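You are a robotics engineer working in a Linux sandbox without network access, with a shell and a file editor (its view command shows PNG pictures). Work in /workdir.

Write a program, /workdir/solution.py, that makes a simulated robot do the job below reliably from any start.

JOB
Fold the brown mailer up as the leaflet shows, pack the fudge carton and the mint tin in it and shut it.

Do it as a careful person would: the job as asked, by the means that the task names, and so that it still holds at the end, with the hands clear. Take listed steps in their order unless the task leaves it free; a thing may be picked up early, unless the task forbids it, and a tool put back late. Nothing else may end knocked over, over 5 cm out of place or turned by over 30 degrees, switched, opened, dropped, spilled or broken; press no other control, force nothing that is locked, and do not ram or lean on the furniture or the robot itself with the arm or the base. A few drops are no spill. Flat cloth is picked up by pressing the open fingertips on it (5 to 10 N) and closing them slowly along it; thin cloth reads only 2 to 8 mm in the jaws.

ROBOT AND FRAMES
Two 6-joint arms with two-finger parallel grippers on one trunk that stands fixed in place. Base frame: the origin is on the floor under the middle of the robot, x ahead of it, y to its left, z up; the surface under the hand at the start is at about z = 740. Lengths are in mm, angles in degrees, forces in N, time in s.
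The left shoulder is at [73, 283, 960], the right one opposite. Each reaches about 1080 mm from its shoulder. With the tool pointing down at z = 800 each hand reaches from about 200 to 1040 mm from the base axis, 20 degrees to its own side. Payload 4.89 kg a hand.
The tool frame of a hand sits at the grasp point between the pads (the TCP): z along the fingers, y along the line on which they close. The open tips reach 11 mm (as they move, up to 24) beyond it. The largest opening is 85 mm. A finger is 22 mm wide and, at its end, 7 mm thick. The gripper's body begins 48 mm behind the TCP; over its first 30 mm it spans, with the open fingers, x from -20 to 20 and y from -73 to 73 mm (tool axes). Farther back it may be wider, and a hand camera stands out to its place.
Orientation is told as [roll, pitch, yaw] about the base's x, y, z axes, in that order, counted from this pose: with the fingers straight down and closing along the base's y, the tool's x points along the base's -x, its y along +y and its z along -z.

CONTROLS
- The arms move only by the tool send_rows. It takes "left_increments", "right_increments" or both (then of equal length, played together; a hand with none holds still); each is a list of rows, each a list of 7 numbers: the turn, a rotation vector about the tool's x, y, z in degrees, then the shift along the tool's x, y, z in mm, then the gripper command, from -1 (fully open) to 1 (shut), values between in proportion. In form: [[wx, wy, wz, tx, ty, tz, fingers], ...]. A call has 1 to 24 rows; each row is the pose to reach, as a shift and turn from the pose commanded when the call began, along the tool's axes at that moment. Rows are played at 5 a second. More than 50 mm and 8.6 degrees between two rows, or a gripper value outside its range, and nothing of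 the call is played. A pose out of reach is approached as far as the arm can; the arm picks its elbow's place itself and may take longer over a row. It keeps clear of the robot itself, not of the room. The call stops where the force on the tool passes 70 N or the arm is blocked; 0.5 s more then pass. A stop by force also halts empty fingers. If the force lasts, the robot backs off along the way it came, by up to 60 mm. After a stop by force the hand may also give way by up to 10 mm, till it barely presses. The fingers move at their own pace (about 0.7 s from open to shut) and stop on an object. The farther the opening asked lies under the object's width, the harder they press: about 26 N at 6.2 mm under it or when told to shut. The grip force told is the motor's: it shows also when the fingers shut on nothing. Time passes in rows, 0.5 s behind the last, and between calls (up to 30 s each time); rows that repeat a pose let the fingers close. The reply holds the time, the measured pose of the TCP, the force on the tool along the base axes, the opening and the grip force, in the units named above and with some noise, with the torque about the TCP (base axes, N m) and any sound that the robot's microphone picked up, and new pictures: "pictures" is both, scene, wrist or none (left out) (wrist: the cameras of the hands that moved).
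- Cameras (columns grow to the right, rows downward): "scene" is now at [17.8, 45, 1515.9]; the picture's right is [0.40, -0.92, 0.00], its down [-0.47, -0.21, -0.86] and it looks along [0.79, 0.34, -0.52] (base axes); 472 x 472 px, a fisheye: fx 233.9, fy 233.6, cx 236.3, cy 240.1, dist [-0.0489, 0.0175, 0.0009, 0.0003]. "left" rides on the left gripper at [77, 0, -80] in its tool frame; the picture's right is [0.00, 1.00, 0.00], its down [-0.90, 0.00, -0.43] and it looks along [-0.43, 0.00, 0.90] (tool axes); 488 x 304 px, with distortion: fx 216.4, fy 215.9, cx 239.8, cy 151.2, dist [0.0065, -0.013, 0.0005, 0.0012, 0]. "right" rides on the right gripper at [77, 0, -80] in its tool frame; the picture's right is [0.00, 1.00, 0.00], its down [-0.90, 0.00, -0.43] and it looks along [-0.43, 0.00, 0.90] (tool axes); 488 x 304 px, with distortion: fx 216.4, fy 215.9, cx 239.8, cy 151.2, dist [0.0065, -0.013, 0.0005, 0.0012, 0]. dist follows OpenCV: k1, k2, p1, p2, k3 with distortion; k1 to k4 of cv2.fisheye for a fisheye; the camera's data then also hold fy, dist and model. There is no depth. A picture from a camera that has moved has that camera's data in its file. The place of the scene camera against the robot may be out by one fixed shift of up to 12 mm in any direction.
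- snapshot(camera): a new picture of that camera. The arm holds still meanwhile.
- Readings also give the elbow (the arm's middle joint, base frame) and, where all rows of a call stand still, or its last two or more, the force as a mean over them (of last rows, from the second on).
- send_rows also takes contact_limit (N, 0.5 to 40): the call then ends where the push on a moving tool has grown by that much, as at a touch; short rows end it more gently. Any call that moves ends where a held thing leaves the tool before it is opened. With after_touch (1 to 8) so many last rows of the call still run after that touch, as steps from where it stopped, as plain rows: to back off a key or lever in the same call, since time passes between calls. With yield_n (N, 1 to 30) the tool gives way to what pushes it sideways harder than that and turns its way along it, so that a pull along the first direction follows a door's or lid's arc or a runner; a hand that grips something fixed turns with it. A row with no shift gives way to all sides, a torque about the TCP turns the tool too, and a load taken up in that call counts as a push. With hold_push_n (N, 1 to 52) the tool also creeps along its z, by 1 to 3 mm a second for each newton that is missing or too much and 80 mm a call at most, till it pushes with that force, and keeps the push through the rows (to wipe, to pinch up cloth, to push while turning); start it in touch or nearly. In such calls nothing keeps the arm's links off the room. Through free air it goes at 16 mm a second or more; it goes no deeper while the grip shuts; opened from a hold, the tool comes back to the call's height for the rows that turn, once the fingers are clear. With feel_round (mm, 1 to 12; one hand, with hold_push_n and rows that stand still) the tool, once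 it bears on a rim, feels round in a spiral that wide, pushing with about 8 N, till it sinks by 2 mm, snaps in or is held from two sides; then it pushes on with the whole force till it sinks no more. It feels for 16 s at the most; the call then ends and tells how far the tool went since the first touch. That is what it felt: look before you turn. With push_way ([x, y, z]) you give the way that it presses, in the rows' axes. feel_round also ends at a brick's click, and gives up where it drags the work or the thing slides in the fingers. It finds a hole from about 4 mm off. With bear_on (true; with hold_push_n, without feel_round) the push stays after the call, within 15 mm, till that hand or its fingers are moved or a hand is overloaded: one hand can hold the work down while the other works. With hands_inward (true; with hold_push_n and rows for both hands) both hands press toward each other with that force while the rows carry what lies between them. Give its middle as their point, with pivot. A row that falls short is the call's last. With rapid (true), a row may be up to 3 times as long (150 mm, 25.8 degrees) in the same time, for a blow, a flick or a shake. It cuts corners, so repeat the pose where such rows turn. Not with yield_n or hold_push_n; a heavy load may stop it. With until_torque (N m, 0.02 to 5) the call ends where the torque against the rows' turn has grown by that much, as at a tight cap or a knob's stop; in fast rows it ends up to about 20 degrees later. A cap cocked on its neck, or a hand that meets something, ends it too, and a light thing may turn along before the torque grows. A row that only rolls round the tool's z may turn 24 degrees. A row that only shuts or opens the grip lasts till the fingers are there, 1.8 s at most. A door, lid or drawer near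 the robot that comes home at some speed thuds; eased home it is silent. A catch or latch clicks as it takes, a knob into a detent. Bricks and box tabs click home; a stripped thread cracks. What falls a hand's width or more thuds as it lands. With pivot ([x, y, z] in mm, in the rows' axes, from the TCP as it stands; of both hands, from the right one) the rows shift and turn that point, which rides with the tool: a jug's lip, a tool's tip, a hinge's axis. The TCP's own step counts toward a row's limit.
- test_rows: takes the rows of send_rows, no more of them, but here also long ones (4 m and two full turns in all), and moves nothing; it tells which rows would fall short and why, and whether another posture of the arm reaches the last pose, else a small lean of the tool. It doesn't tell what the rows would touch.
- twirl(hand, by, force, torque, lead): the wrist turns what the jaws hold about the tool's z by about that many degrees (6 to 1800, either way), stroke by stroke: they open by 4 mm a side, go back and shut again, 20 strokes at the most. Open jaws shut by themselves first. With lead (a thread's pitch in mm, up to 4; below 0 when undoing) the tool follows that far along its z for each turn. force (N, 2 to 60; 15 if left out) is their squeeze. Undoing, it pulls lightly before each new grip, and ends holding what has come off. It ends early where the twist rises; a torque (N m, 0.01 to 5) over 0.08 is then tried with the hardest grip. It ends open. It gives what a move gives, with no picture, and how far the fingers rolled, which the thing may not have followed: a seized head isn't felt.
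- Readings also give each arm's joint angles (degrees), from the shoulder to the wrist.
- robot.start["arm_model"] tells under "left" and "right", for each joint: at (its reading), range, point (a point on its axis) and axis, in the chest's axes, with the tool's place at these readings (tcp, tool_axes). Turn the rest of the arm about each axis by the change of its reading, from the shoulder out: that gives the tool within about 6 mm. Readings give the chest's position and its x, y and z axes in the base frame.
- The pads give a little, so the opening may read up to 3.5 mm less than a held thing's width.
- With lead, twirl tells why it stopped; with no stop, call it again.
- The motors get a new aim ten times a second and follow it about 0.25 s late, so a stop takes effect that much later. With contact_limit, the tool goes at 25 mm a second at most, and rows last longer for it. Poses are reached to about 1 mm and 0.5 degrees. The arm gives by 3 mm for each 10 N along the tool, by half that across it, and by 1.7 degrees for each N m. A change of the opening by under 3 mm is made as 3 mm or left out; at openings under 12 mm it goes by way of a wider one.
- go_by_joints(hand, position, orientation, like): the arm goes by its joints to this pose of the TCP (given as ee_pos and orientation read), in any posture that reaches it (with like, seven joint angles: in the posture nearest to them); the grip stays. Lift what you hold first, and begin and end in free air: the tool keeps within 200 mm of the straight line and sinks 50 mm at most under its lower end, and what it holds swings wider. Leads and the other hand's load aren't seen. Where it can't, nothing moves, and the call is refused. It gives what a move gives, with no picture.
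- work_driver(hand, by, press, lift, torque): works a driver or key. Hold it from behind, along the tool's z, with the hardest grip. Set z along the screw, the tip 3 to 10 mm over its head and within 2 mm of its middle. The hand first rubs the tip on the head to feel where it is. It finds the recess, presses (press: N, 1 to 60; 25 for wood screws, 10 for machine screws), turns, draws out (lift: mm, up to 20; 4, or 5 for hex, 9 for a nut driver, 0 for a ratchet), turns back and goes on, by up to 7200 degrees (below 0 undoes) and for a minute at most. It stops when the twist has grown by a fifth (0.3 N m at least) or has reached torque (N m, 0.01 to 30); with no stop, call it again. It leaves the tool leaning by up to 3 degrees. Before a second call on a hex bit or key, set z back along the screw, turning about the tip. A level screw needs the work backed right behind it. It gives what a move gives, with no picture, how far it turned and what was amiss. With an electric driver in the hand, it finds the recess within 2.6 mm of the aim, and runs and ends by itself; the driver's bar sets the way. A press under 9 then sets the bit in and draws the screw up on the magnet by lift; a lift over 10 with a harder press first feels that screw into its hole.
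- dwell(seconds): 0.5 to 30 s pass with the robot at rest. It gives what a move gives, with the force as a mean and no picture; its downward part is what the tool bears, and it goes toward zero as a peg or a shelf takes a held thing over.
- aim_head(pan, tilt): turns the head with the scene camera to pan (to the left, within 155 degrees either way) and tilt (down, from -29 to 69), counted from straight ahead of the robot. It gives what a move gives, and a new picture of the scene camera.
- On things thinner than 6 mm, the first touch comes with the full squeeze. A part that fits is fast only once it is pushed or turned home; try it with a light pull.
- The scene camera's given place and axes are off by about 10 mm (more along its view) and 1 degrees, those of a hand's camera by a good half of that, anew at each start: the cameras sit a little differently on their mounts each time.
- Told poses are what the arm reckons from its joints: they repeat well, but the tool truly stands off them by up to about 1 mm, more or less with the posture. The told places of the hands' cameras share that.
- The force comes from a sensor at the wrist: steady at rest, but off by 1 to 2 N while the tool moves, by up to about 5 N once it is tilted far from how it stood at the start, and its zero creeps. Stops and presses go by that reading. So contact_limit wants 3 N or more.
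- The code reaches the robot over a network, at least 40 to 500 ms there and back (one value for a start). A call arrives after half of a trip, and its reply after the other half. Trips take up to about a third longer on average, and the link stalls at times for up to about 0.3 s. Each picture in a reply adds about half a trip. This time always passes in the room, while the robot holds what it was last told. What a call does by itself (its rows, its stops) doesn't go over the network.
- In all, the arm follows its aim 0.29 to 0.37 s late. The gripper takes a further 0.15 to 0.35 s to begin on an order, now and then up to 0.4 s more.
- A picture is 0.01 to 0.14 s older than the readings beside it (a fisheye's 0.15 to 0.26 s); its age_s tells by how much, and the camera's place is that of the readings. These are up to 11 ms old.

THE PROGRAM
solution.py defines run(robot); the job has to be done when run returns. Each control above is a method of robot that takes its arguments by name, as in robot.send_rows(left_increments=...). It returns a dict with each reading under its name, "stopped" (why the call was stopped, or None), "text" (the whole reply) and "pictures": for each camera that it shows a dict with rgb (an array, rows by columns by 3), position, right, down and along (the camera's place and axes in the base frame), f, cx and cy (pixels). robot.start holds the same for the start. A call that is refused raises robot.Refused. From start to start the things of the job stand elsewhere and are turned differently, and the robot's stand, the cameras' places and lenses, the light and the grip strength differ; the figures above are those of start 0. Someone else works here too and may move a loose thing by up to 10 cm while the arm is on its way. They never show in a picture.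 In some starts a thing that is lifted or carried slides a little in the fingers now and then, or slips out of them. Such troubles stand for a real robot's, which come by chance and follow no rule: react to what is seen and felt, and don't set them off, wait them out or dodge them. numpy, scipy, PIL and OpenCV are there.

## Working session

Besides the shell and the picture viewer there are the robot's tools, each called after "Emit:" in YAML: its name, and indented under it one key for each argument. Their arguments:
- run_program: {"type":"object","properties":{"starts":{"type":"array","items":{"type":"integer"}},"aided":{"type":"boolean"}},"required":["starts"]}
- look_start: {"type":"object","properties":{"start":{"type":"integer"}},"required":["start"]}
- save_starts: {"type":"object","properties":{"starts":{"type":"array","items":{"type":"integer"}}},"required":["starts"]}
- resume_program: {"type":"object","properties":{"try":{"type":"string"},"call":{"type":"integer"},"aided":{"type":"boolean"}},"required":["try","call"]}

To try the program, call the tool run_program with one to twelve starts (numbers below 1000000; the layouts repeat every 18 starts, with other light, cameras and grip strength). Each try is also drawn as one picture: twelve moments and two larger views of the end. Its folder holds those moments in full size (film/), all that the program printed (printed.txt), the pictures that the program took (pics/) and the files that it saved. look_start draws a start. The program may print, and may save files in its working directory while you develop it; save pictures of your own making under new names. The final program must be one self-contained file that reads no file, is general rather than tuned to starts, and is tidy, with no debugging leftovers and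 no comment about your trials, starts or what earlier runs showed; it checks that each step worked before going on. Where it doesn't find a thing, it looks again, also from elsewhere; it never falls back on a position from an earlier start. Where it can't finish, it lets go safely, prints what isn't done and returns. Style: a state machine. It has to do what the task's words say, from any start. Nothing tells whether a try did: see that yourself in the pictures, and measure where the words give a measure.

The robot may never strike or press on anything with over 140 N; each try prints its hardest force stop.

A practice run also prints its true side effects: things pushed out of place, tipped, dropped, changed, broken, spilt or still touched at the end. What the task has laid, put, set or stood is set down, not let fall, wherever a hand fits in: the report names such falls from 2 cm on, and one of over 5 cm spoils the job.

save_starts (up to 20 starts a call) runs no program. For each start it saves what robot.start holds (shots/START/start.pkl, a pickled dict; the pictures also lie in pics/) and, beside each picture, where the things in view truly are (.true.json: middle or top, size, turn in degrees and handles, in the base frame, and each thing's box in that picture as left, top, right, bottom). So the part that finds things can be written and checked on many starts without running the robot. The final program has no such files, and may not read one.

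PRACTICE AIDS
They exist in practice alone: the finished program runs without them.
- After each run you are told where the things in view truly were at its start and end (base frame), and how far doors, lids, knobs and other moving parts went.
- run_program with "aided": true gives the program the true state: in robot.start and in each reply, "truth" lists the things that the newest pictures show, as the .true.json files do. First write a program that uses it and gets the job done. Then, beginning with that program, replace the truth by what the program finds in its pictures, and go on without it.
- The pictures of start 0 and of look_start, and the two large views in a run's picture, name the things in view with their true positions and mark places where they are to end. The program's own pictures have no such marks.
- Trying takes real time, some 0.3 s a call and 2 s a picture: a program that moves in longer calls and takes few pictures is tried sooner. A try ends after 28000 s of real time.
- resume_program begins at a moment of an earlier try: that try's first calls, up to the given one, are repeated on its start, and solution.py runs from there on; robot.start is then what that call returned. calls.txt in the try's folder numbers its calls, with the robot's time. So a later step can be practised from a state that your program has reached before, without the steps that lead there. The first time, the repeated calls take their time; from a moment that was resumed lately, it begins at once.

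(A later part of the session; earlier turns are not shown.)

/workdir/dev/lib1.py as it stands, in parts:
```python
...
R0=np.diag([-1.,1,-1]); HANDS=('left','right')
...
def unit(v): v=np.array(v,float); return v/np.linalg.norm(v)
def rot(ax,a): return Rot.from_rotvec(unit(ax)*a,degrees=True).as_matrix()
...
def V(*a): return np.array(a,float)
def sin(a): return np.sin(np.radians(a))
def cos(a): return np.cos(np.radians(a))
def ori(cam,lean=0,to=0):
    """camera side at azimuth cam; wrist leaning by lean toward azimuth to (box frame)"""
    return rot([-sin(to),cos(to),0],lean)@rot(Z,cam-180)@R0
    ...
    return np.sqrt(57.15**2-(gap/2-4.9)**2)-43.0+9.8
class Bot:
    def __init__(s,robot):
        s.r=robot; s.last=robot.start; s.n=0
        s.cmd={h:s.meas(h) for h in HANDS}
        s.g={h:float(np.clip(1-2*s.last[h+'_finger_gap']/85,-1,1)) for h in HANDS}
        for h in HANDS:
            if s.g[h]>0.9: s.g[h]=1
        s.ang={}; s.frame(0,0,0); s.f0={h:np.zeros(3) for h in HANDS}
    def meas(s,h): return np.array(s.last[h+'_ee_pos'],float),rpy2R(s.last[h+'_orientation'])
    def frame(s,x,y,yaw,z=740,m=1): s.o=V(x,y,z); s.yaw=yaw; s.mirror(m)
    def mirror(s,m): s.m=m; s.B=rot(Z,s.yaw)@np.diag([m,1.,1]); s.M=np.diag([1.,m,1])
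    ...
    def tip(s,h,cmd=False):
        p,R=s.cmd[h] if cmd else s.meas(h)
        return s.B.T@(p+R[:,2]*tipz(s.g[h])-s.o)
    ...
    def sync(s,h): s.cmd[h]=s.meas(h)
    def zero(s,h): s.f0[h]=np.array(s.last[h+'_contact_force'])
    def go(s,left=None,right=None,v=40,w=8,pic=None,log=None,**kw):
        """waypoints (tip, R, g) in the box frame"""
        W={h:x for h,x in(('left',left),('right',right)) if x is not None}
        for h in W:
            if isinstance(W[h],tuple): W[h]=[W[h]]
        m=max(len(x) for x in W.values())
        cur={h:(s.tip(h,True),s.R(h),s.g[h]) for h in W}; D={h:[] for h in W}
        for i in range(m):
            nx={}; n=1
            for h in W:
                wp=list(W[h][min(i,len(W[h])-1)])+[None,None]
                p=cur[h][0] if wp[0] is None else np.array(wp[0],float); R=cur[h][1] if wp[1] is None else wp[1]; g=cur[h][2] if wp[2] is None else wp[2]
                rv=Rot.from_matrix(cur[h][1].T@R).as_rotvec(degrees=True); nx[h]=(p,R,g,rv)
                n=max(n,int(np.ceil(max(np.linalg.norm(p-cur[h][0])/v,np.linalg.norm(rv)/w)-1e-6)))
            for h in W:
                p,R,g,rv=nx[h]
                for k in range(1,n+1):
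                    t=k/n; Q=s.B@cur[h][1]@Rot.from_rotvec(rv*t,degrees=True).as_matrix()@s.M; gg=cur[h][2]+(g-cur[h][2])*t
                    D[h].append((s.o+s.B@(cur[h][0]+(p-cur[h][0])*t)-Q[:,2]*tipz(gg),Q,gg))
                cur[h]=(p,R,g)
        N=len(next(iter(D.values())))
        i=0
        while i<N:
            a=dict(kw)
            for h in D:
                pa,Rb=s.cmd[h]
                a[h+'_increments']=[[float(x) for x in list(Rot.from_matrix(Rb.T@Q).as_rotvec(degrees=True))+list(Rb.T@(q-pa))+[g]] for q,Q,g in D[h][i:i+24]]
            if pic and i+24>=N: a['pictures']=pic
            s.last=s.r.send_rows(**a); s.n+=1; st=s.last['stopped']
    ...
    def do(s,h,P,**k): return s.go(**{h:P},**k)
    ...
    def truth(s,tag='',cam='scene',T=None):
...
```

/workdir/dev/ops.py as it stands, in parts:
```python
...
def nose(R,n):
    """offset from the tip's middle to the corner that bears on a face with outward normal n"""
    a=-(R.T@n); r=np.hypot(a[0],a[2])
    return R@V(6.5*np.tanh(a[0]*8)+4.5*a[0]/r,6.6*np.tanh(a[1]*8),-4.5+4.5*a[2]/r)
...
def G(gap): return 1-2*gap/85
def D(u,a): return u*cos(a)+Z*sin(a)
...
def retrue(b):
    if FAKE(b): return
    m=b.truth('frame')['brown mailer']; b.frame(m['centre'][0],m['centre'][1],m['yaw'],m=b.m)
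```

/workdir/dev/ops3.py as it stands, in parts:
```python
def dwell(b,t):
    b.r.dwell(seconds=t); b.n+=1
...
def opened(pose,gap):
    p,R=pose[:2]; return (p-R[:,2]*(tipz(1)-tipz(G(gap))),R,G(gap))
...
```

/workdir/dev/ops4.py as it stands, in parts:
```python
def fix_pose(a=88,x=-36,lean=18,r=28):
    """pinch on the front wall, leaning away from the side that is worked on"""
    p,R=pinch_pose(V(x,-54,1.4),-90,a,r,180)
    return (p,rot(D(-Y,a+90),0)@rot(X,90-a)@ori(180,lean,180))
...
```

```bash
cd /workdir; head -32 runs/029_start0/printed.txt | cut -c1-175 | sed 's/ RBE=90//; s/ RFE=90//; s/ RIW=99//; s/ ROW=90//; s/ RWT=80//; s/ L=-19//; s/TRUTH//; s/array//'
```

```text
[3] taken R tip[-36.1 -55.3  29.5] cmd[-36.  -55.5  29.4] F[ 0.1  1.1 -0.4] gap 3.2  
   handed over (([1., 0., 3.]), 0.0, 2) BW=88 FW=89
[8] ear L tip[ 55.2 -29.7  13.6] cmd[ 54.6 -28.8  13.5] F[ 0.2 -0.5  1.5] gap 0.0  
    (([1., 0., 3.]), 0.0, 2) BW=88 FW=89 LFE=158
   rest (([1., 0., 3.]), 0.0, 2) BW=88 FW=89 LFE=93
[14] ear L tip[54.7 28.8 12.3] cmd[54.2 30.5 12.4] F[ 0.1 -2.4  0.5] gap 0.0  
    (([0., 0., 3.]), 0.0, 2) BW=89 FW=89 LBE=157 LFE=93
   rest (([1., 0., 3.]), 0.0, 2) BW=89 FW=89 LBE=92 LFE=93
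[20] under L tip[206.3   7.6   7.9] cmd[206.   8.   8.] F[-0.7 -1.7  0.9] gap 0.0  
    (([ 0.,  0., 10.]), 0.0, 5) BW=89 FW=89 LBE=92 LFE=93
[22] lifted L tip[200.1   7.2  23.5] cmd[200.   8.  24.] F[-0.1 -1.3  0.2] gap 0.0 R tip[-35.8 -54.6  29.8] cmd[-36.  -55.   29.4] F[-0.9  0.2 -0.2] gap 2.9  
    (([1., 0., 3.]), 0.0, 1) BW=89 FW=89 LBE=92 LFE=93 LIW=6 LOW=13
[24] (22, 45, 45) L tip[171.1   7.3  56.4] cmd[171.    8.   56.8] F[ 0.6 -1.8 -0.2] gap 0.0  
    (([-0.,  1.,  3.]), 0.0, 1) BW=89 FW=89 LBE=92 LFE=93 LIW=7 LOW=34
[26] (50, 64, 42) L tip[117.4   7.4  85.9] cmd[117.2   8.   86.4] F[ 0.4 -1.6 -0.2] gap 0.0  
    (([-0.,  1.,  3.]), 0.0, 1) BW=89 FW=89 LBE=92 LFE=93 LIW=5 LOW=74
[28] (82, 72, 12) L tip[63.3  7.3 84.2] cmd[63.3  8.  83.9] F[ 1.7 -0.2  1.1] gap 0.0  
    (([0., 0., 2.]), 0.0, 0) BW=89 FW=88 LBE=92 LFE=93 LIW=12 LOW=90
[30] (84, 112, 5) L tip[40.   7.  55.1] cmd[40.4  8.  54.7] F[-0.6 -0.4  1.9] gap 0.0  
    (([0., 0., 2.]), 0.0, 0) BW=89 FW=88 LBE=92 LFE=93 LIW=10 LOW=87
   rest (([1., 0., 2.]), 0.0, 0) BW=89 FW=88 LFE=90 LOW=48
[37] upright L tip[67.4  1.  89.9] cmd[66.5  0.  90. ] F[ 1.4  0.8 -1. ] gap 85.3  
    (([0., 0., 2.]), 0.0, 0) BW=89 FW=88 LBE=90 LFE=90 LOW=89 LWT=55
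[39] (55, 40, 50) L tip[70.8  0.6 70.7] cmd[70.4  0.  71.1] F[ 1.   0.9 -0.8] gap 49.3  
    (([0., 0., 3.]), 0.0, 1) BW=89 FW=89 LBE=90 LFE=90 LOW=90 LWT=58
[41] (53, 10, 49) L tip[65.9  1.  57.7] cmd[65.5  0.  57.3] F[ 0.5  1.3 -0.2] gap 49.3  
    (([1., 0., 2.]), 0.0, 0) BW=89 FW=88 LBE=90 LFE=90 LIW=5 LOW=90 LWT=86
[43] (34, 0, 39) L tip[70.6  1.  35.5] cmd[70.1  0.  34. ] F[1.1 3.  2.4] gap 38.9  
    (([0., 0., 2.]), 0.0, 0) BW=89 FW=88 LBE=90 LFE=90 LIW=29 LOW=90 LWT=100
[45] (22, 0, 10) L tip[81.5  1.3 26.9] cmd[84.6  0.  22. ] F[-6.5  0.6  9.6] gap 20.5  
    (([1., 0., 2.]), 0.0, 0) BW=89 FW=88 LBE=89 LFE=89 LIW=65 LOW=89 LWT=96
[47] tilted L tip[80.9 31.5 30.1] cmd[84.8 34.  25. ] F[-7.5 -9.   9.1] gap 13.3  
```

```bash
cd /workdir/dev
cat > ops5.py <<'E'
LID=V(0,54.6,60.4)
def tool(w,y):
    """w: from the tip to the wrist; y: the line of closing"""
    z=-unit(w); y=unit(y-z*(z@y)); return np.column_stack([np.cross(y,z),y,z])
def wing_axes(phi,a):
    n=D(Y,phi+90); return X*cos(a)+n*sin(a),D(Y,phi),X*sin(a)-n*cos(a)
def wing_pinch(phi,a,gam=35):
    es,el,out=wing_axes(phi,a)
    return (LID+X*77+es*22+el*60,tool(es*cos(gam)+el*sin(gam),-out))
def wing_push(phi,a,s=28,l=78):
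    es,el,out=wing_axes(phi,a); R=ori(0,28,0)
    return (LID+X*77+es*s+el*l+out*1.4-nose(R,X),R)
MX=np.diag([-1.,1,1]); MY=np.diag([1.,-1,1])
def flip(P): return [tuple([None if p[0] is None else MX@V(*p[0])]+([None if p[1] is None else MX@p[1]@MY] if len(p)>1 else [])+list(p[2:])) for p in P]
def both(b,P,**k): return b.go(right=P,left=flip(P),**k)
def flap_pinch(phi,f,x=30,r=24):
    return (LID+X*x+D(Y,phi)*104.6+D(Y,phi+f)*r,tool(D(Y,phi+f),-D(Y,phi+f+90)))
def flap_push(phi,f,r=34):
    n=D(Y,phi+f-90); R=ori(-90,25,-90)
    return (LID+D(Y,phi)*104.6+D(Y,phi+f)*r+n*1.4-nose(R,D(Y,160)),R)
def prebend(b,phi):
    L,K='left','right'
    p,R=flap_pinch(phi,0)
    b.do(K,[(p-R[:,2]*90+V(0,-40,30),ori(0),G(60)),(p-R[:,2]*60,R),(None,)]); b.sync(K)
    b.do(K,[opened((p,R),60),(p,R,1),(None,),(None,)],v=20,log='flap'); b.truth()
    b.do(K,[flap_pinch(*a) for a in((phi-4,30),(phi-8,60),(phi-12,85),(phi-14,108))]+[(None,)],log='flap bent'); b.truth()
    b.do(K,[flap_pinch(*a) for a in((phi-8,85),(phi,60))]+[opened(flap_pinch(phi,60),40),(None,),(None,),opened(flap_pinch(phi,60,r=110),40)]); b.truth('rest')
def wings(b,phi):
    p,R=wing_pinch(phi,0)
    both(b,[(p-R[:,2]*70+V(30,-60,60),R,G(60)),(p-R[:,2]*70,R),(None,)]); b.sync('left'); b.sync('right')
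    both(b,[opened((p,R),60),(p,R,1),(None,),(None,)],v=20,log='wings'); b.truth()
    both(b,[wing_pinch(phi,a) for a in(20,40,60,75,90)]+[(None,)],log='wings bent'); dwell(b,3); b.truth()
    p,R=wing_pinch(phi,54)
    both(b,[wing_pinch(phi,72),(p,R),opened((p,R),30),(None,),(None,),opened((p-R[:,2]*70,R),30)]); b.truth('rest')
def guide(b,phi):
    p,R=wing_push(phi,45)
    both(b,[(p+V(70,-30,20),R,1),(p+V(25,0,0),),(None,)]); b.sync('left'); b.sync('right')
    for P in(((phi,60),(phi+5,80),(phi+15,96)),((100,97),(115,97)),((125,97),(135,96)),((146,94),)):
        both(b,[wing_push(*a) for a in P]+[(None,)],v=8,log=str(P[-1])); b.truth()
    dwell(b,4)
    p,R=wing_push(146,94); both(b,[(p+V(15,0,3),),(p+V(60,0,60),)],v=15,pic='both'); b.truth('wings in')
def tuck(b,phi):
    L,K='left','right'; R=ori(90)
    b.do(L,[([-130,30,170],ori(135)),([0,85,150],R,-1),([0,75,40],),([0,67.5,40],),(None,)],v=30)
    p,R=flap_push(phi,55)
    b.do(K,[([110,-110,160],ori(-45,25,-45)),(p+V(0,-25,25),R),(None,)]); b.sync(K); b.zero(K); b.zero(L)
    for P in(((phi,60),(146,85)),((147,100),(148,110)),((154,110),(159,106))):
        b.do(K,[flap_push(*a) for a in P]+[(None,)],v=5,log=str(P[-1]),pic='wrist'); b.truth()
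    p=b.tip(K,True); b.do(K,[(p+V(0,-15,5),),(p+V(0,-15,70),)],v=12); b.truth('let go')
    b.do(K,[([0,-30,125],ori(-90,20,-90)),([0,-36,80],),([0,-40,62],),(None,)],v=8,log='pressed'); b.truth()
    dwell(b,8); b.do(K,([0,-60,150],),pic='both'); b.truth('end'); b.do(L,[([0,80,45],),([0,85,160],)]); dwell(b,10); b.truth('end')
E
cat > e15.py <<'E'
def run(robot):
    b=Bot(robot); b.frame(617,-59,-90); L,K='left','right'
    if FAKE(b): b.mirror(-1); b.do(K,fix_pose()+(1,)); b.do(L,([84.8,-6,91],ori(-90,40,-90),G(25))); b.mirror(1)
    b.ang=dict(FW=88,BW=89,L=-19,RFE=90,RBE=90,ROW=90,RWT=85,RIW=95,LFE=90,LBE=90,LOW=90,LWT=85,LIW=95)
    b.do(L,[([-85,-22,100],ori(-90,10,-90),G(40)),(None,)]); b.sync(L)
    b.do(L,[([-85,-15,36],),(None,None,G(3)),(None,),(None,)],v=20,log='wall')
    p,R=b.tip(K,True),b.R(K); b.do(K,[opened((p,R),40),(None,),(None,),opened((p-R[:,2]*130,R),40)],v=25); b.truth()
    b.ang['TF']=None; prebend(b,70); b.ang['TF']=60
    b.do(L,[(None,None,G(40)),(None,),(None,),([-85,-27,100],),([-170,-40,190],)]); retrue(b)
    b.ang['LLW']=b.ang['RLW']=None; wings(b,70)
    b.ang['L']=None; guide(b,70); b.ang.update(L=54,LLW=88,RLW=88,TF=None)
    tuck(b,143)
E
./mk lib1.py model.py ops.py ops2.py ops3.py ops4.py ops5.py e15.py; python3 off.py | grep -v -E "step|1[0-9] .knuckle-FW\+6$|^\["; tail -1 ../runs/029_start0/calls.txt
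```

```text
   CHECK call 6: 17 Lknuckle-LIW+6 right j6 limit
   CHECK call 7: 17 Lknuckle-LIW+6 right j6 limit
   CHECK call 8: 17 Lknuckle-LIW+6 right j6 limit
   CHECK call 9: 2 body-cam right j6 limit
   CHECK call 10: -21 Rhand-Larm right j6 limit
   CHECK call 11: -24 Rhand-Larm
   CHECK call 12: 64 link-cam right j6 limit
   CHECK call 13: 50 Lknuckle-L+6 right j6 limit
   CHECK call 14: 32 link-link right j6 limit
   CHECK call 15: 34 Rknuckle-TF+6 right j6 limit
   CHECK call 16: 130 Lknuckle-LWT+6 right j6 limit
   CHECK call 17: 110 Rknuckle-RWT+6 right j6 limit
   CHECK call 18: 89 Rknuckle-ROW+6 right j6 limit
   CHECK call 19: 68 Rknuckle-RWT+6 right j6 limit
   CHECK call 20: 55 Rlink-RWT+6 right j6 limit
   CHECK call 21: 60 Rknuckle-RWT+6 right j6 limit
   CHECK call 23: 18 Lknuckle-L+6 right j6 limit
   CHECK call 24: 16 Rhand-Larm right j6 limit
   CHECK call 25: 18 Lknuckle-L+6 right j6 limit
   CHECK call 26: 18 Lknuckle-L+6 right j6 limit
   CHECK call 27: 9 Rhand-Larm right j6 limit
   CHECK call 28: -14 Rhand-Larm right j6 limit
   CHECK call 29: -7 Rhand-Larm right j6 limit
   CHECK call 30: -2 Rhand-Larm
worst (np.float64(-23.621347500873306), 'Rhand-Larm', 11) t 87 {'left': array([  27.,   47.,    0.,   58.,  105.,   90., -153.]), 'right': array([  27.,   18.,    0.,  112.,  148.,   99., -334.])}
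210 378.1 s snapshot
```

```bash
cd /workdir/dev; python3 - <<'E'
s=open('lib1.py').read()
s=s.replace("class Bot:","""def swing_twist(R):
    w=-R[:,2]; a=np.cross(Z,w); n=np.linalg.norm(a); sw=a/max(n,1e-9)*np.degrees(np.arctan2(n,w[2]))
    x=Rot.from_rotvec(-sw,degrees=True).apply(R[:,0]); return sw,np.degrees(np.arctan2(-x[1],-x[0]))
def wrap(a): return (a+180)%360-180
class Bot:""")
s=s.replace("""        s.ang={}; s.frame""","""        s.psi={h:-s.last[h+'_joint angles'][6]+s.last[h+'_joint angles'][0] for h in HANDS}
        s.ang={}; s.frame""")
old=s[s.index("                rv=Rot.from_matrix(cur[h][1].T@R)"):s.index("            for h in W:\n                p,R,g,rv=nx[h]")]
s=s.replace(old,"""                rv=Rot.from_matrix(cur[h][1].T@R).as_rotvec(degrees=True)
                (s0,t0),(s1,t1)=swing_twist(s.B@cur[h][1]@s.M),swing_twist(s.B@R@s.M)
                t0=s.psi[h]+wrap(t0-s.psi[h]); t1=t0+wrap(t1-t0); ang=np.linalg.norm(rv)
                if abs(t1-t0)>45 or abs(t1)>250:
                    if abs(t1)>190: t1=wrap(t1)
                    rv=(s0,t0,s1,t1); ang=np.hypot(np.linalg.norm(s1-s0),abs(t1-t0)+0.3*np.linalg.norm(s1-s0))*1.1
                s.psi[h]=t1; nx[h]=(p,R,g,rv)
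                n=max(n,int(np.ceil(max(np.linalg.norm(p-cur[h][0])/v,ang/w)-1e-6)))
""")
s=s.replace("""t=k/n; Q=s.B@cur[h][1]@Rot.from_rotvec(rv*t,degrees=True).as_matrix()@s.M; gg=""","""t=k/n
                    if isinstance(rv,tuple): Q=Rot.from_rotvec(rv[0]+(rv[2]-rv[0])*t,degrees=True).as_matrix()@rot(Z,rv[1]+(rv[3]-rv[1])*t)@R0
                    else: Q=s.B@cur[h][1]@Rot.from_rotvec(rv*t,degrees=True).as_matrix()@s.M
                    gg=""")
open('lib1.py','w').write(s)
s=open('ops5.py').read()
s=s.replace("tool(D(Y,phi+f),-D(Y,phi+f+90))","tool(D(Y,phi+f),D(Y,phi+f+90))")
open('ops5.py','w').write(s)
E
cat > t.py <<'E'
def run(robot):
    b=Bot(robot); b.frame(617,0,0)
    for h,y in(('left',200),('right',-200)):
        for c in(180,90,10,-90,-10):
            b.do(h,([0,y,200],ori(c))); print(h,c,round(b.psi[h]),np.round(b.last[h+'_joint angles']))
E
./mk lib1.py model.py t.py; python3 off.py
```

```text
left 180 0 [  9.  18.   0.  98. 116.  90.   9.]
left 90 -90 [  9.  18.   0.  98. 116.  90. -81.]
left 10 -170 [   9.   18.    0.   98.  116.   90. -161.]
left -90 90 [  9.  18.   0.  98. 116.  90.  99.]
   CHECK call 6: 160 Larm-table left j6 limit
left -10 170 [  9.  18.   0.  98. 116.  90. 179.]
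right 180 0 [  9.  18.   0.  98. 116.  90.   9.]
right 90 -90 [  9.  18.   0.  98. 116.  90.  99.]
   CHECK call 9: 160 Larm-table right j6 limit
right 10 -170 [  9.  18.   0.  98. 116.  90. 179.]
   CHECK call 10: 160 Larm-table right j6 limit
right -90 90 [  9.  18.   0.  98. 116.  90. -81.]
right -10 170 [   9.   18.    0.   98.  116.   90. -161.]
worst (np.float64(160.0), 'Larm-table', 1) t 41 {'left': array([  9.,  18.,   0.,  98., 116.,  90., 179.]), 'right': array([   9.,   18.,    0.,   98.,  116.,   90., -161.])}
```

```bash
cd /workdir; ls; ls dev runs
```

```text
__pycache__
dev
m.png
pics
runs
shots
solution.py
start0
dev:
cam.py
e1.py
e10.py
e11.py
e12.py
e13.py
e14.py
e15.py
e2.py
e3.py
e4.py
e5.py
e6.py
e7.py
e8.py
e9.py
kin.py
lib0.py
lib1.py
mk
model.py
mont.py
off.py
ops.py
ops2.py
ops3.py
ops4.py
ops5.py
reach.py
t.py

runs:
002_start0
003_start0
004_start7
005_start7
006_start7
007_start7
008_start7
009_start7
010_start7
011_start9
012_start0
013_start0
014_start0
015_start0
016_start0
017_start0
018_start0
019_start0
020_start0
021_start0
022_start0
023_start0
024_start0
025_start0
026_start0
027_start0
028_start0
029_start0
```

```bash
cd /workdir/dev; cat lib1.py; cat model.py
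```

```text
import numpy as np, cv2, json, pickle, time
from scipy.spatial.transform import Rotation as Rot
np.set_printoptions(precision=1,suppress=True,linewidth=200)
R0=np.diag([-1.,1,-1]); HANDS=('left','right')
def rpy2R(o): return Rot.from_euler('xyz',o,degrees=True).as_matrix()@R0
def R2rpy(R): return Rot.from_matrix(R@R0.T).as_euler('xyz',degrees=True)
def unit(v): v=np.array(v,float); return v/np.linalg.norm(v)
def rot(ax,a): return Rot.from_rotvec(unit(ax)*a,degrees=True).as_matrix()
X,Y,Z=np.eye(3); FAKE=lambda b:type(b.r).__name__=='Fake'
def V(*a): return np.array(a,float)
def sin(a): return np.sin(np.radians(a))
def cos(a): return np.cos(np.radians(a))
def ori(cam,lean=0,to=0):
    """camera side at azimuth cam; wrist leaning by lean toward azimuth to (box frame)"""
    return rot([-sin(to),cos(to),0],lean)@rot(Z,cam-180)@R0
def tipz(g):
    gap=85*(1-g)/2
    return np.sqrt(57.15**2-(gap/2-4.9)**2)-43.0+9.8
def swing_twist(R):
    w=-R[:,2]; a=np.cross(Z,w); n=np.linalg.norm(a); sw=a/max(n,1e-9)*np.degrees(np.arctan2(n,w[2]))
    x=Rot.from_rotvec(-sw,degrees=True).apply(R[:,0]); return sw,np.degrees(np.arctan2(-x[1],-x[0]))
def wrap(a): return (a+180)%360-180
class Bot:
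    def __init__(s,robot):
        s.r=robot; s.last=robot.start; s.n=0
        s.cmd={h:s.meas(h) for h in HANDS}
        s.g={h:float(np.clip(1-2*s.last[h+'_finger_gap']/85,-1,1)) for h in HANDS}
        for h in HANDS:
            if s.g[h]>0.9: s.g[h]=1
        s.psi={h:-s.last[h+'_joint angles'][6]+s.last[h+'_joint angles'][0] for h in HANDS}
        s.ang={}; s.frame(0,0,0); s.f0={h:np.zeros(3) for h in HANDS}
    def meas(s,h): return np.array(s.last[h+'_ee_pos'],float),rpy2R(s.last[h+'_orientation'])
    def frame(s,x,y,yaw,z=740,m=1): s.o=V(x,y,z); s.yaw=yaw; s.mirror(m)
    def mirror(s,m): s.m=m; s.B=rot(Z,s.yaw)@np.diag([m,1.,1]); s.M=np.diag([1.,m,1])
    def shift(s,dx,dy): s.o=s.o+s.B@V(dx,dy,0)
    def tip(s,h,cmd=False):
        p,R=s.cmd[h] if cmd else s.meas(h)
        return s.B.T@(p+R[:,2]*tipz(s.g[h])-s.o)
    def R(s,h): return s.B.T@s.cmd[h][1]@s.M
    def F(s,h): return s.B.T@(np.array(s.last[h+'_contact_force'])-s.f0[h])
    def sync(s,h): s.cmd[h]=s.meas(h)
    def zero(s,h): s.f0[h]=np.array(s.last[h+'_contact_force'])
    def go(s,left=None,right=None,v=40,w=8,pic=None,log=None,**kw):
        """waypoints (tip, R, g) in the box frame"""
        W={h:x for h,x in(('left',left),('right',right)) if x is not None}
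        for h in W:
            if isinstance(W[h],tuple): W[h]=[W[h]]
        m=max(len(x) for x in W.values())
        cur={h:(s.tip(h,True),s.R(h),s.g[h]) for h in W}; D={h:[] for h in W}
        for i in range(m):
            nx={}; n=1
            for h in W:
                wp=list(W[h][min(i,len(W[h])-1)])+[None,None]
                p=cur[h][0] if wp[0] is None else np.array(wp[0],float); R=cur[h][1] if wp[1] is None else wp[1]; g=cur[h][2] if wp[2] is None else wp[2]
                rv=Rot.from_matrix(cur[h][1].T@R).as_rotvec(degrees=True)
                (s0,t0),(s1,t1)=swing_twist(s.B@cur[h][1]@s.M),swing_twist(s.B@R@s.M)
                t0=s.psi[h]+wrap(t0-s.psi[h]); t1=t0+wrap(t1-t0); ang=np.linalg.norm(rv)
                if abs(t1-t0)>45 or abs(t1)>250:
                    if abs(t1)>190: t1=wrap(t1)
                    rv=(s0,t0,s1,t1); ang=np.hypot(np.linalg.norm(s1-s0),abs(t1-t0)+0.3*np.linalg.norm(s1-s0))*1.1
                s.psi[h]=t1; nx[h]=(p,R,g,rv)
                n=max(n,int(np.ceil(max(np.linalg.norm(p-cur[h][0])/v,ang/w)-1e-6)))
            for h in W:
                p,R,g,rv=nx[h]
                for k in range(1,n+1):
                    t=k/n
                    if isinstance(rv,tuple): Q=Rot.from_rotvec(rv[0]+(rv[2]-rv[0])*t,degrees=True).as_matrix()@rot(Z,rv[1]+(rv[3]-rv[1])*t)@R0
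                    else: Q=s.B@cur[h][1]@Rot.from_rotvec(rv*t,degrees=True).as_matrix()@s.M
                    gg=cur[h][2]+(g-cur[h][2])*t
                    D[h].append((s.o+s.B@(cur[h][0]+(p-cur[h][0])*t)-Q[:,2]*tipz(gg),Q,gg))
                cur[h]=(p,R,g)
        N=len(next(iter(D.values())))
        i=0
        while i<N:
            a=dict(kw)
            for h in D:
                pa,Rb=s.cmd[h]
                a[h+'_increments']=[[float(x) for x in list(Rot.from_matrix(Rb.T@Q).as_rotvec(degrees=True))+list(Rb.T@(q-pa))+[g]] for q,Q,g in D[h][i:i+24]]
            if pic and i+24>=N: a['pictures']=pic
            s.last=s.r.send_rows(**a); s.n+=1; st=s.last['stopped']
            for h in D:
                q,Q,g=D[h][i:i+24][-1]; s.cmd[h]=(q,Q); s.g[h]=g
            if st or 'contact_limit' in kw and FAKE(s) or 'hold_push_n' in kw or 'yield_n' in kw:
                for h in (HANDS if st else D): s.cmd[h]=s.meas(h)
            if st and 'left the tool' in st:
                print('   (',st,')'); i+=int(st.split('row ')[1].split()[0]); continue
            if st: break
            i+=24
        extra=[l for l in s.last['text'].split('\n') if not l.startswith(('time','left_','right_','chest','head','stopped')) and 'joints allow' not in l]
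        if (log or s.last['stopped'] and 'contact_limit' not in kw or extra and not s.last['stopped']) and not FAKE(s): s.log(log or '',list(D),extra)
        return s.last
    def do(s,h,P,**k): return s.go(**{h:P},**k)
    def log(s,tag,hs=HANDS,extra=''):
        print(f"[{s.n}] {tag}",*[f"{h[0].upper()} tip{s.tip(h)} cmd{s.tip(h,True)} F{s.F(h)} gap {s.last[h+'_finger_gap']}" for h in hs],(s.last['stopped'] or '')[:70],[e[:90] for e in extra if not e.startswith('stopped')] or '')
    def truth(s,tag='',cam='scene',T=None):
        if FAKE(s): print('  step',tag,s.n); return {}
        if T is None:
            r=s.r.snapshot(camera=cam); s.n+=1; T=r.get('truth',[])+s.last.get('truth',[])*bool(s.last.get('pictures'))
        if isinstance(T,dict): T=T.get('things',T)
        D={t['name'].replace('brown mailer ',''):t for t in T}; s.T=D
        ab=lambda n:''.join(x[0] for x in n.split()).upper()
        m=D.get('brown mailer')
        print('  TRUTH',tag,(s.B.T@(V(*m['centre'])-s.o),round(float(m['yaw']-s.yaw+180)%360-180,1),m['tilt']) if m else None,' '.join(f"{ab(n)}={t['now']:.0f}" for n,t in sorted(D.items()) if 'now' in t and abs(t['now'])>3.5))
        return D
    def true_frame(s,T):
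        if isinstance(T,dict): T=T.get('things',T)
        D={t['name']:t for t in T}; m=D['brown mailer']; yaw=m['yaw']
        if 'brown mailer tuck flap' in D and abs(D['brown mailer tuck flap']['centre'][2]-741)<3:
            d=V(*D['brown mailer tuck flap']['centre'])-m['centre']; yaw=np.degrees(np.arctan2(d[1],d[0]))-90
        s.frame(m['centre'][0],m['centre'][1],yaw); print('frame',m['centre'],yaw)
def mirrored(P): return [(-x,y) for x,y in P]
def panels():
    """name: (parent, point on the crease, direction away from it, outline of the flat blank)"""
    M={'floor':(None,(0,0),(0,1),[(-88.2,-54),(88.2,-54),(88.2,54),(-88.2,54)]),
       'FW':('floor',(0,-54),(0,-1),[(-84.9,-54),(84.9,-54),(84.9,-112),(-84.9,-112)]),
       'BW':('floor',(0,54),(0,1),[(-84.9,54),(84.9,54),(84.9,113),(-84.9,113)]),
       'L':('BW',(0,113),(0,1),[(-77,113),(77,113),(77,217.6),(-77,217.6)]),
       'TF':('L',(0,217.6),(0,1),[(-73,217.6),(73,217.6),(73,255),(58,270.5),(-58,270.5),(-73,255)])}
    for n,s in(('R',1),('L',-1)):
        f=lambda P:[(s*x,y) for x,y in P]
        M[n+'FE']=('FW',(s*84.9,0),(s,0),f([(84.9,-56.5),(134,-56.5),(134,-97),(109,-112),(84.9,-112)]))
        M[n+'BE']=('BW',(s*84.9,0),(s,0),f([(84.9,56.5),(134,56.5),(134,97),(109,112),(84.9,112)]))
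        M[n+'OW']=('floor',(s*88.2,0),(s,0),f([(88.2,-55.5),(147.3,-55.5),(147.3,55.5),(88.2,55.5)]))
        M[n+'WT']=(n+'OW',(s*147.3,0),(s,0),f([(147.3,-52),(154,-52),(154,52),(147.3,52)]))
        M[n+'IW']=(n+'WT',(s*154,0),(s,0),f([(154,-51),(212,-49),(212,49),(154,51)]))
        M[n+'LW']=('L',(s*77,0),(s,0),f([(77,116),(105,133),(128,159),(128,197),(113,212),(77,212)]))
    return M
PANELS=panels()
def placed(ang):
    """name: (R, t) that take flat points (z = 0 in the middle of the card) to the box frame"""
    T={}
    for n,(par,h,u,_) in PANELS.items():
        if par is None: T[n]=(np.eye(3),V(0,0,1.4)); continue
        if par not in T or ang.get(n,0) is None: continue
        Q=rot(np.cross(V(*u,0),Z),ang.get(n,0)); h=V(*h,0); R,t=T[par]
        T[n]=(R@Q,R@(h-Q@h)+t)
    return T
```

```bash
cd /workdir/dev; cat ops.py ops2.py ops3.py
```

```text
def low(R):
    """how far the lowest corner of the shut fingertips lies under the tip's middle"""
    return 6.5*abs(R[2,0])+4.5*(np.hypot(R[2,0],R[2,2])-abs(R[2,2]))+6.6*abs(R[2,1])
def hold(b,h,x,y,R,force=32,via=90):
    z=2.8+low(R)
    b.do(h,[([x,y,via],R,1),([x,y,z+8],)])
    b.zero(h)
    b.do(h,[([x,y,z],),([x,y,z-force/2.3],)],v=5,log='hold')
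def unhold(b,h,z=90):
    p=b.tip(h,True); b.do(h,[([p[0],p[1],15],),([p[0],p[1],z],)],v=25)
def edge_lift(b,h,at,out,L,to,cam,push=9,via=60):
    """at: point of the free edge; out: azimuth pointing away from the hinge"""
    u=V(cos(out),sin(out),0); at=V(*at,0); R=ori(cam)
    b.do(h,[(at+u*13+Z*via,R,1),(at+u*13+Z*4,)]); b.zero(h)
    b.do(h,[(at+u*13-Z*.5,),(None,),(at+u*(6.7-push)-Z*.5,),(None,)],v=4,log='push')
    e=b.tip(h)-u*6.7; e[2]=0; d=4.5
    if FAKE(b): e=at
    H=e-u*L
    b.do(h,[(H+(u*cos(a)+Z*sin(a))*(L-d)+u*6.7,) for a in np.linspace(0,to,int(to/4)+1)[1:]]+[(None,)],v=6,log='lifted')
    p=b.tip(h,True)
    b.do(h,[(p+u*10+Z*4,),(p+u*(L*(1-cos(to))+25),)],v=12)
    return (e-at)@u
def nose(R,n):
    """offset from the tip's middle to the corner that bears on a face with outward normal n"""
    a=-(R.T@n); r=np.hypot(a[0],a[2])
    return R@V(6.5*np.tanh(a[0]*8)+4.5*a[0]/r,6.6*np.tanh(a[1]*8),-4.5+4.5*a[2]/r)
def on_panel(H,u,a,r,R):
    """tip pose that bears on the outer face of a panel (hinge point H, flat direction u) at angle a, r from the hinge"""
    d=u*cos(a)+Z*sin(a); n=u*sin(a)-Z*cos(a)
    return (H+d*r+n*1.4-nose(R,n),R)
def G(gap): return 1-2*gap/85
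def D(u,a): return u*cos(a)+Z*sin(a)
def pinch_pose(H,out,a,r,cam=0,dz=0):
    return (H+D(V(cos(out),sin(out),0),a)*r+Z*dz,ori(cam,90-a,out))
def front_wall(b,F,K,C,over=145):
    b.do(F,([30,-160,120],ori(0),1))
    hold(b,K,30,30,ori(0,15,90))
    s=edge_lift(b,F,(30,-112),-90,58,50,0); b.shift(0,-s); b.truth('lift')
    H=V(30,-54,1.4); p,R=pinch_pose(H,-90,45,28)
    b.do(F,[(p+V(0,-55,30),R,G(32)),(p+V(0,-50,0),)])
    b.do(F,[(p,),(None,)],v=8,log='scoop'); b.truth('scoop')
    b.do(F,[(None,None,1),(None,),(None,)],log='pinch'); b.truth('pinch')
    unhold(b,K); b.do(K,([30,520,200],ori(0)))
    for A in((60,90),(105,120),(132,over),(120,100,80)):
        b.do(F,[pinch_pose(H,-90,a,28,dz=-1.5) for a in A]+[(None,)],w=6,log='turn %d'%A[-1]); b.truth()
    b.frame(*C,m=b.m); b.do(F,[pinch_pose(H,-90,80,28),(None,)],v=25)
    b.do(F,[(None,None,G(30)),(None,),(None,),pinch_pose(H,-90,80,110)]); b.truth('rest'); b.ang['FW']=82
def lid_pose(x,bw,lid,r,cam=0):
    return pinch_pose(V(x,54,1.4)+D(Y,bw)*59,90,bw+lid,r,cam)
def flap_pose(x,bw,lid,tf,r,cam=0):
    return pinch_pose(V(x,54,1.4)+D(Y,bw)*59+D(Y,bw+lid)*104.6,90,bw+lid+tf,r,cam)
def back_wall(b,K,F,A,over=135,first=True):
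    if first:
        b.do(K,([30,320,120],ori(0),1))
        hold(b,F,30,5,ori(-90,30,-90))
        s=edge_lift(b,K,(30,270.5),90,53,50,0); b.shift(0,s); b.truth('flap')
    p,R=flap_pose(30,0,0,40,30)
    b.do(K,[(p+V(0,50,30),R,G(30)),(p+V(0,45,0),)])
    b.do(K,[(p,),(None,)],v=8,log='scoop')
    b.do(K,[(None,None,1),(None,),(None,)]); b.truth('pinched')
    b.do(K,[flap_pose(30,*a,30) for a in((8,6,24),(16,12,8),(24,18,-12))]+[(None,)],v=12,log='raised'); b.truth()
    b.do(K,[flap_pose(30,22,13,0,30),(None,None,G(13)),(None,),(None,)]); b.truth('fork')
    b.do(K,[lid_pose(15,22,13,105),(None,)],v=6,log='deep'); b.truth()
    b.do(K,[lid_pose(0,22,13,87),(None,)],v=6,log='deep'); b.truth()
    b.do(K,[(None,None,1),(None,),(None,)],log='pinch'); b.truth()
    b.do(K,[lid_pose(0,a,l,88) for a,l in((32,6),(45,0),(60,0))]+[(None,)],w=5,v=20,log='60'); b.truth()
    b.do(K,[lid_pose(0,a,0,88) for a in(75,90,103)]+[(None,)],w=5,v=20,log='103'); b.truth()
    b.do(K,[lid_pose(0,a,0,88) for a in(90,78)]+[(None,)],w=5,v=20,log='78'); b.truth()
    unhold(b,F); b.do(F,([0,-400,200],ori(0)))
    b.frame(*A,-90+90*(1-b.m),m=b.m)
    b.do(K,[lid_pose(0,78,0,88),(None,)],w=5,v=20,log='in A'); b.truth()
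    hold(b,F,-140,0,ori(-90,35,180),40)
    for A in((90,),(105,120),(over,),(120,105,90,80)):
        b.do(K,[lid_pose(0,a,0,88) for a in A]+[(None,)],w=5,v=20,log='turn %d'%A[-1]); b.truth()
    b.do(K,[(None,None,G(30)),(None,),(None,),lid_pose(0,80,0,175)]); b.truth('rest'); b.ang['BW']=75
    unhold(b,F)
def retrue(b):
    if FAKE(b): return
    m=b.truth('frame')['brown mailer']; b.frame(m['centre'][0],m['centre'][1],m['yaw'],m=b.m)
def ear_pose(sy,wall,e,R,r=35,up=18):
    u=V(0,sy,0); w=wall+0.33*(8.4+0.42*e)*cos(e)*up/r*(e>0)
    d=D(u,w); n=D(u,w+90); along=X*cos(e)+n*sin(e); out=X*sin(e)-n*cos(e)
    return (V(84.9,54*sy,1.4)+d*up+along*r+out*1.4-nose(R,out),R)
def ear(b,h,sy,wall,over=155):
    R=ori(-90,45,0); p,_=ear_pose(sy,wall,-12,R,38)
    b.do(h,[(p+V(45,0,60),R,1),(p+V(30,0,5),),(p,)],v=25)
    b.do(h,[ear_pose(sy,wall,e,R,r) for e,r in((0,38),(20,38),(40,38),(60,38),(80,36),(100,32),(120,32),(135,34),(over,36))]+[(None,)],v=10,log='ear'); b.truth()
    b.do(h,[ear_pose(sy,wall,e,R,r) for e,r in((135,34),(120,32),(100,32),(80,36),(60,38))]+[([150,sy*10,70],)],v=15); b.truth('rest')
def chain(a,t,r):
    """point on the outer face of the inner wall and that face's normal"""
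    n=D(X,a+t-90)
    return V(88.2,0,1.4)+D(X,a)*59.1+D(X,a+t/2)*6.7+D(X,a+t)*r+n*1.4,n
def inner_tip(p,lean,gap,side):
    """pose that puts an edge of the inner finger's end at p (side 1: its back, 0: its pad)"""
    R=ori(-90,lean,0)
    return (p+D(X,-lean)*(gap/2+6.6*side),R,G(gap))
def side_wall(b,h):
    R=ori(-90)
    b.do(h,[([225,0,60],R,1),([225,0,4],)]); b.zero(h)
    b.do(h,[([223,0,-1.5],),(None,),(None,)],v=4,log='down')
    b.do(h,[([212+6.7-9,0,-1.5],),(None,)],v=4,log='push')
    b.do(h,[(V(151,0,0)+D(X,a)*(61-4.5)+X*6.7,) for a in np.linspace(0,50,13)[1:]]+[(None,)],v=6,log='lifted'); b.truth()
    for P in(((8,55,55,0,0,1),(20,60,52,0,0,1)),((32,62,50,5,0,1),(45,65,48,10,0,1)),((58,68,48,15,0,1),(70,70,48,20,0,1)),((80,74,48,20,0,1),(90,78,48,20,0,1))):
        b.do(h,[inner_tip(chain(a,t,r)[0],l,g,s) for a,t,r,l,g,s in P]+[(None,)],v=6,log=str(P[-1])); b.truth()
    b.do(h,[inner_tip(chain(90,78,48)[0],20,g,1) for g in(9,18,27,36,45,54,54,54,54)],v=6,log='open'); b.truth()
    for t,l in((95,17),(115,12),(135,8),(155,4),(170,0),(180,0)):
        p=chain(90,t,45)[0]; g=(90.5-p[0])/cos(l)
        b.do(h,[inner_tip(p,l,g,0),(None,),(None,)],v=6,log=str(t)); b.truth()
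    b.do(h,[(None,None,G(5)),(None,),(None,),(None,)],log='squeeze'); b.truth()
    b.do(h,[(None,None,G(25)),(None,),(None,),(None,),(b.tip(h,True)+Z*80,)],log='off'); b.truth()
def outer_tip(x,z,lean,gap):
    """pose that puts the end of the outer finger's pad at x, z"""
    return (V(x,0,z)-D(X,-lean)*gap/2,ori(-90,lean,0),G(gap))
def roll(b,h):
    b.do(h,[outer_tip(190,100,55,85),outer_tip(150,32,55,85)])
    b.do(h,[outer_tip(88.2+50*cos(a)+1.4*sin(a),1.4+50*sin(a),55,85) for a in(40,52,64,76,84,90)]+[(None,)],v=8,log='upright',pic='wrist'); b.truth()
    b.do(h,[outer_tip(89.6,51,55,g) for g in(75,65,58,58,58)],log='narrow'); b.truth()
    for P in(((51,45,58),(51,35,57)),((51,25,55),(48,15,52)),((40,10,50),(33,6,46)),((27,3,39),(22,0,30)),((18,0,20),)):
        b.do(h,[outer_tip(89.6,*p) for p in P]+[(None,),(None,)],v=5,w=4,log=str(P[-1]),pic='wrist'); b.truth()
    b.do(h,[outer_tip(89.6,17,0,13),(None,),(None,),(None,)],log='13',pic='wrist'); b.truth()
    b.do(h,[outer_tip(89.6,17,0,9.5)[:2]+(G(3),),(None,),(None,),(None,)],log='squeeze',pic='wrist'); b.truth()
    b.do(h,[(None,None,G(25)),(None,),(None,),(None,),(b.tip(h,True)+Z*80,)],log='off',pic='wrist'); b.truth()
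def dwell(b,t):
    b.r.dwell(seconds=t); b.n+=1
def fw_pose(a,x=30,r=28,cam=0,dz=0):
    return pinch_pose(V(x,-54,1.4),-90,a,r,cam,dz)
def opened(pose,gap):
    p,R=pose[:2]; return (p-R[:,2]*(tipz(1)-tipz(G(gap))),R,G(gap))
def crank_pose(be,f,x=30):
    return pinch_pose(V(x,54,1.4)+D(-Y,be)*108,-90,be+f,28)
def walls(b,F,K):
    hold(b,K,-10,90,ori(0,48,90),20)
    for P in(((20,45),(45,40)),((70,28),(90,18)),((112,2),)):
        b.do(F,[crank_pose(*a) for a in P]+[(None,)],v=14,w=5,log=str(P[-1])); b.truth()
    dwell(b,6)
    b.do(F,[crank_pose(*a) for a in((90,15),(70,25),(58,30))],v=14,w=5)
    p=b.tip(K,True); b.do(K,[(p+Z*16,),(p+V(0,170,150),),(p+V(0,330,150),)]); b.truth('free')
    b.do(F,[crank_pose(*a) for a in((40,38),(20,55),(0,78))]+[(None,)],v=14,w=5,log='down'); b.truth()
    H=V(20,54,1.4); P=lambda a,l:on_panel(H,Y,a,45,ori(90,l,90))
    b.do(K,[([20,300,60],ori(90,55,90)),([20,150,38],)])
    b.do(K,[P(55,53),(None,)],v=12,log='under'); b.truth()
    for A in(((70,55),(90,50)),((105,44),(120,37)),((135,32),(150,28))):
        b.do(K,[P(*a) for a in A]+[(None,)],v=8,w=5,log=str(A[-1]),pic='both' if A[-1][0]>140 else None); b.truth()
    dwell(b,10); b.truth(); b.log('dwelt')
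    b.do(K,[P(*a) for a in((135,32),(120,37),(105,44),(90,50),(75,55))]+[([20,200,45],)],v=10,w=5); b.truth('rest')
```

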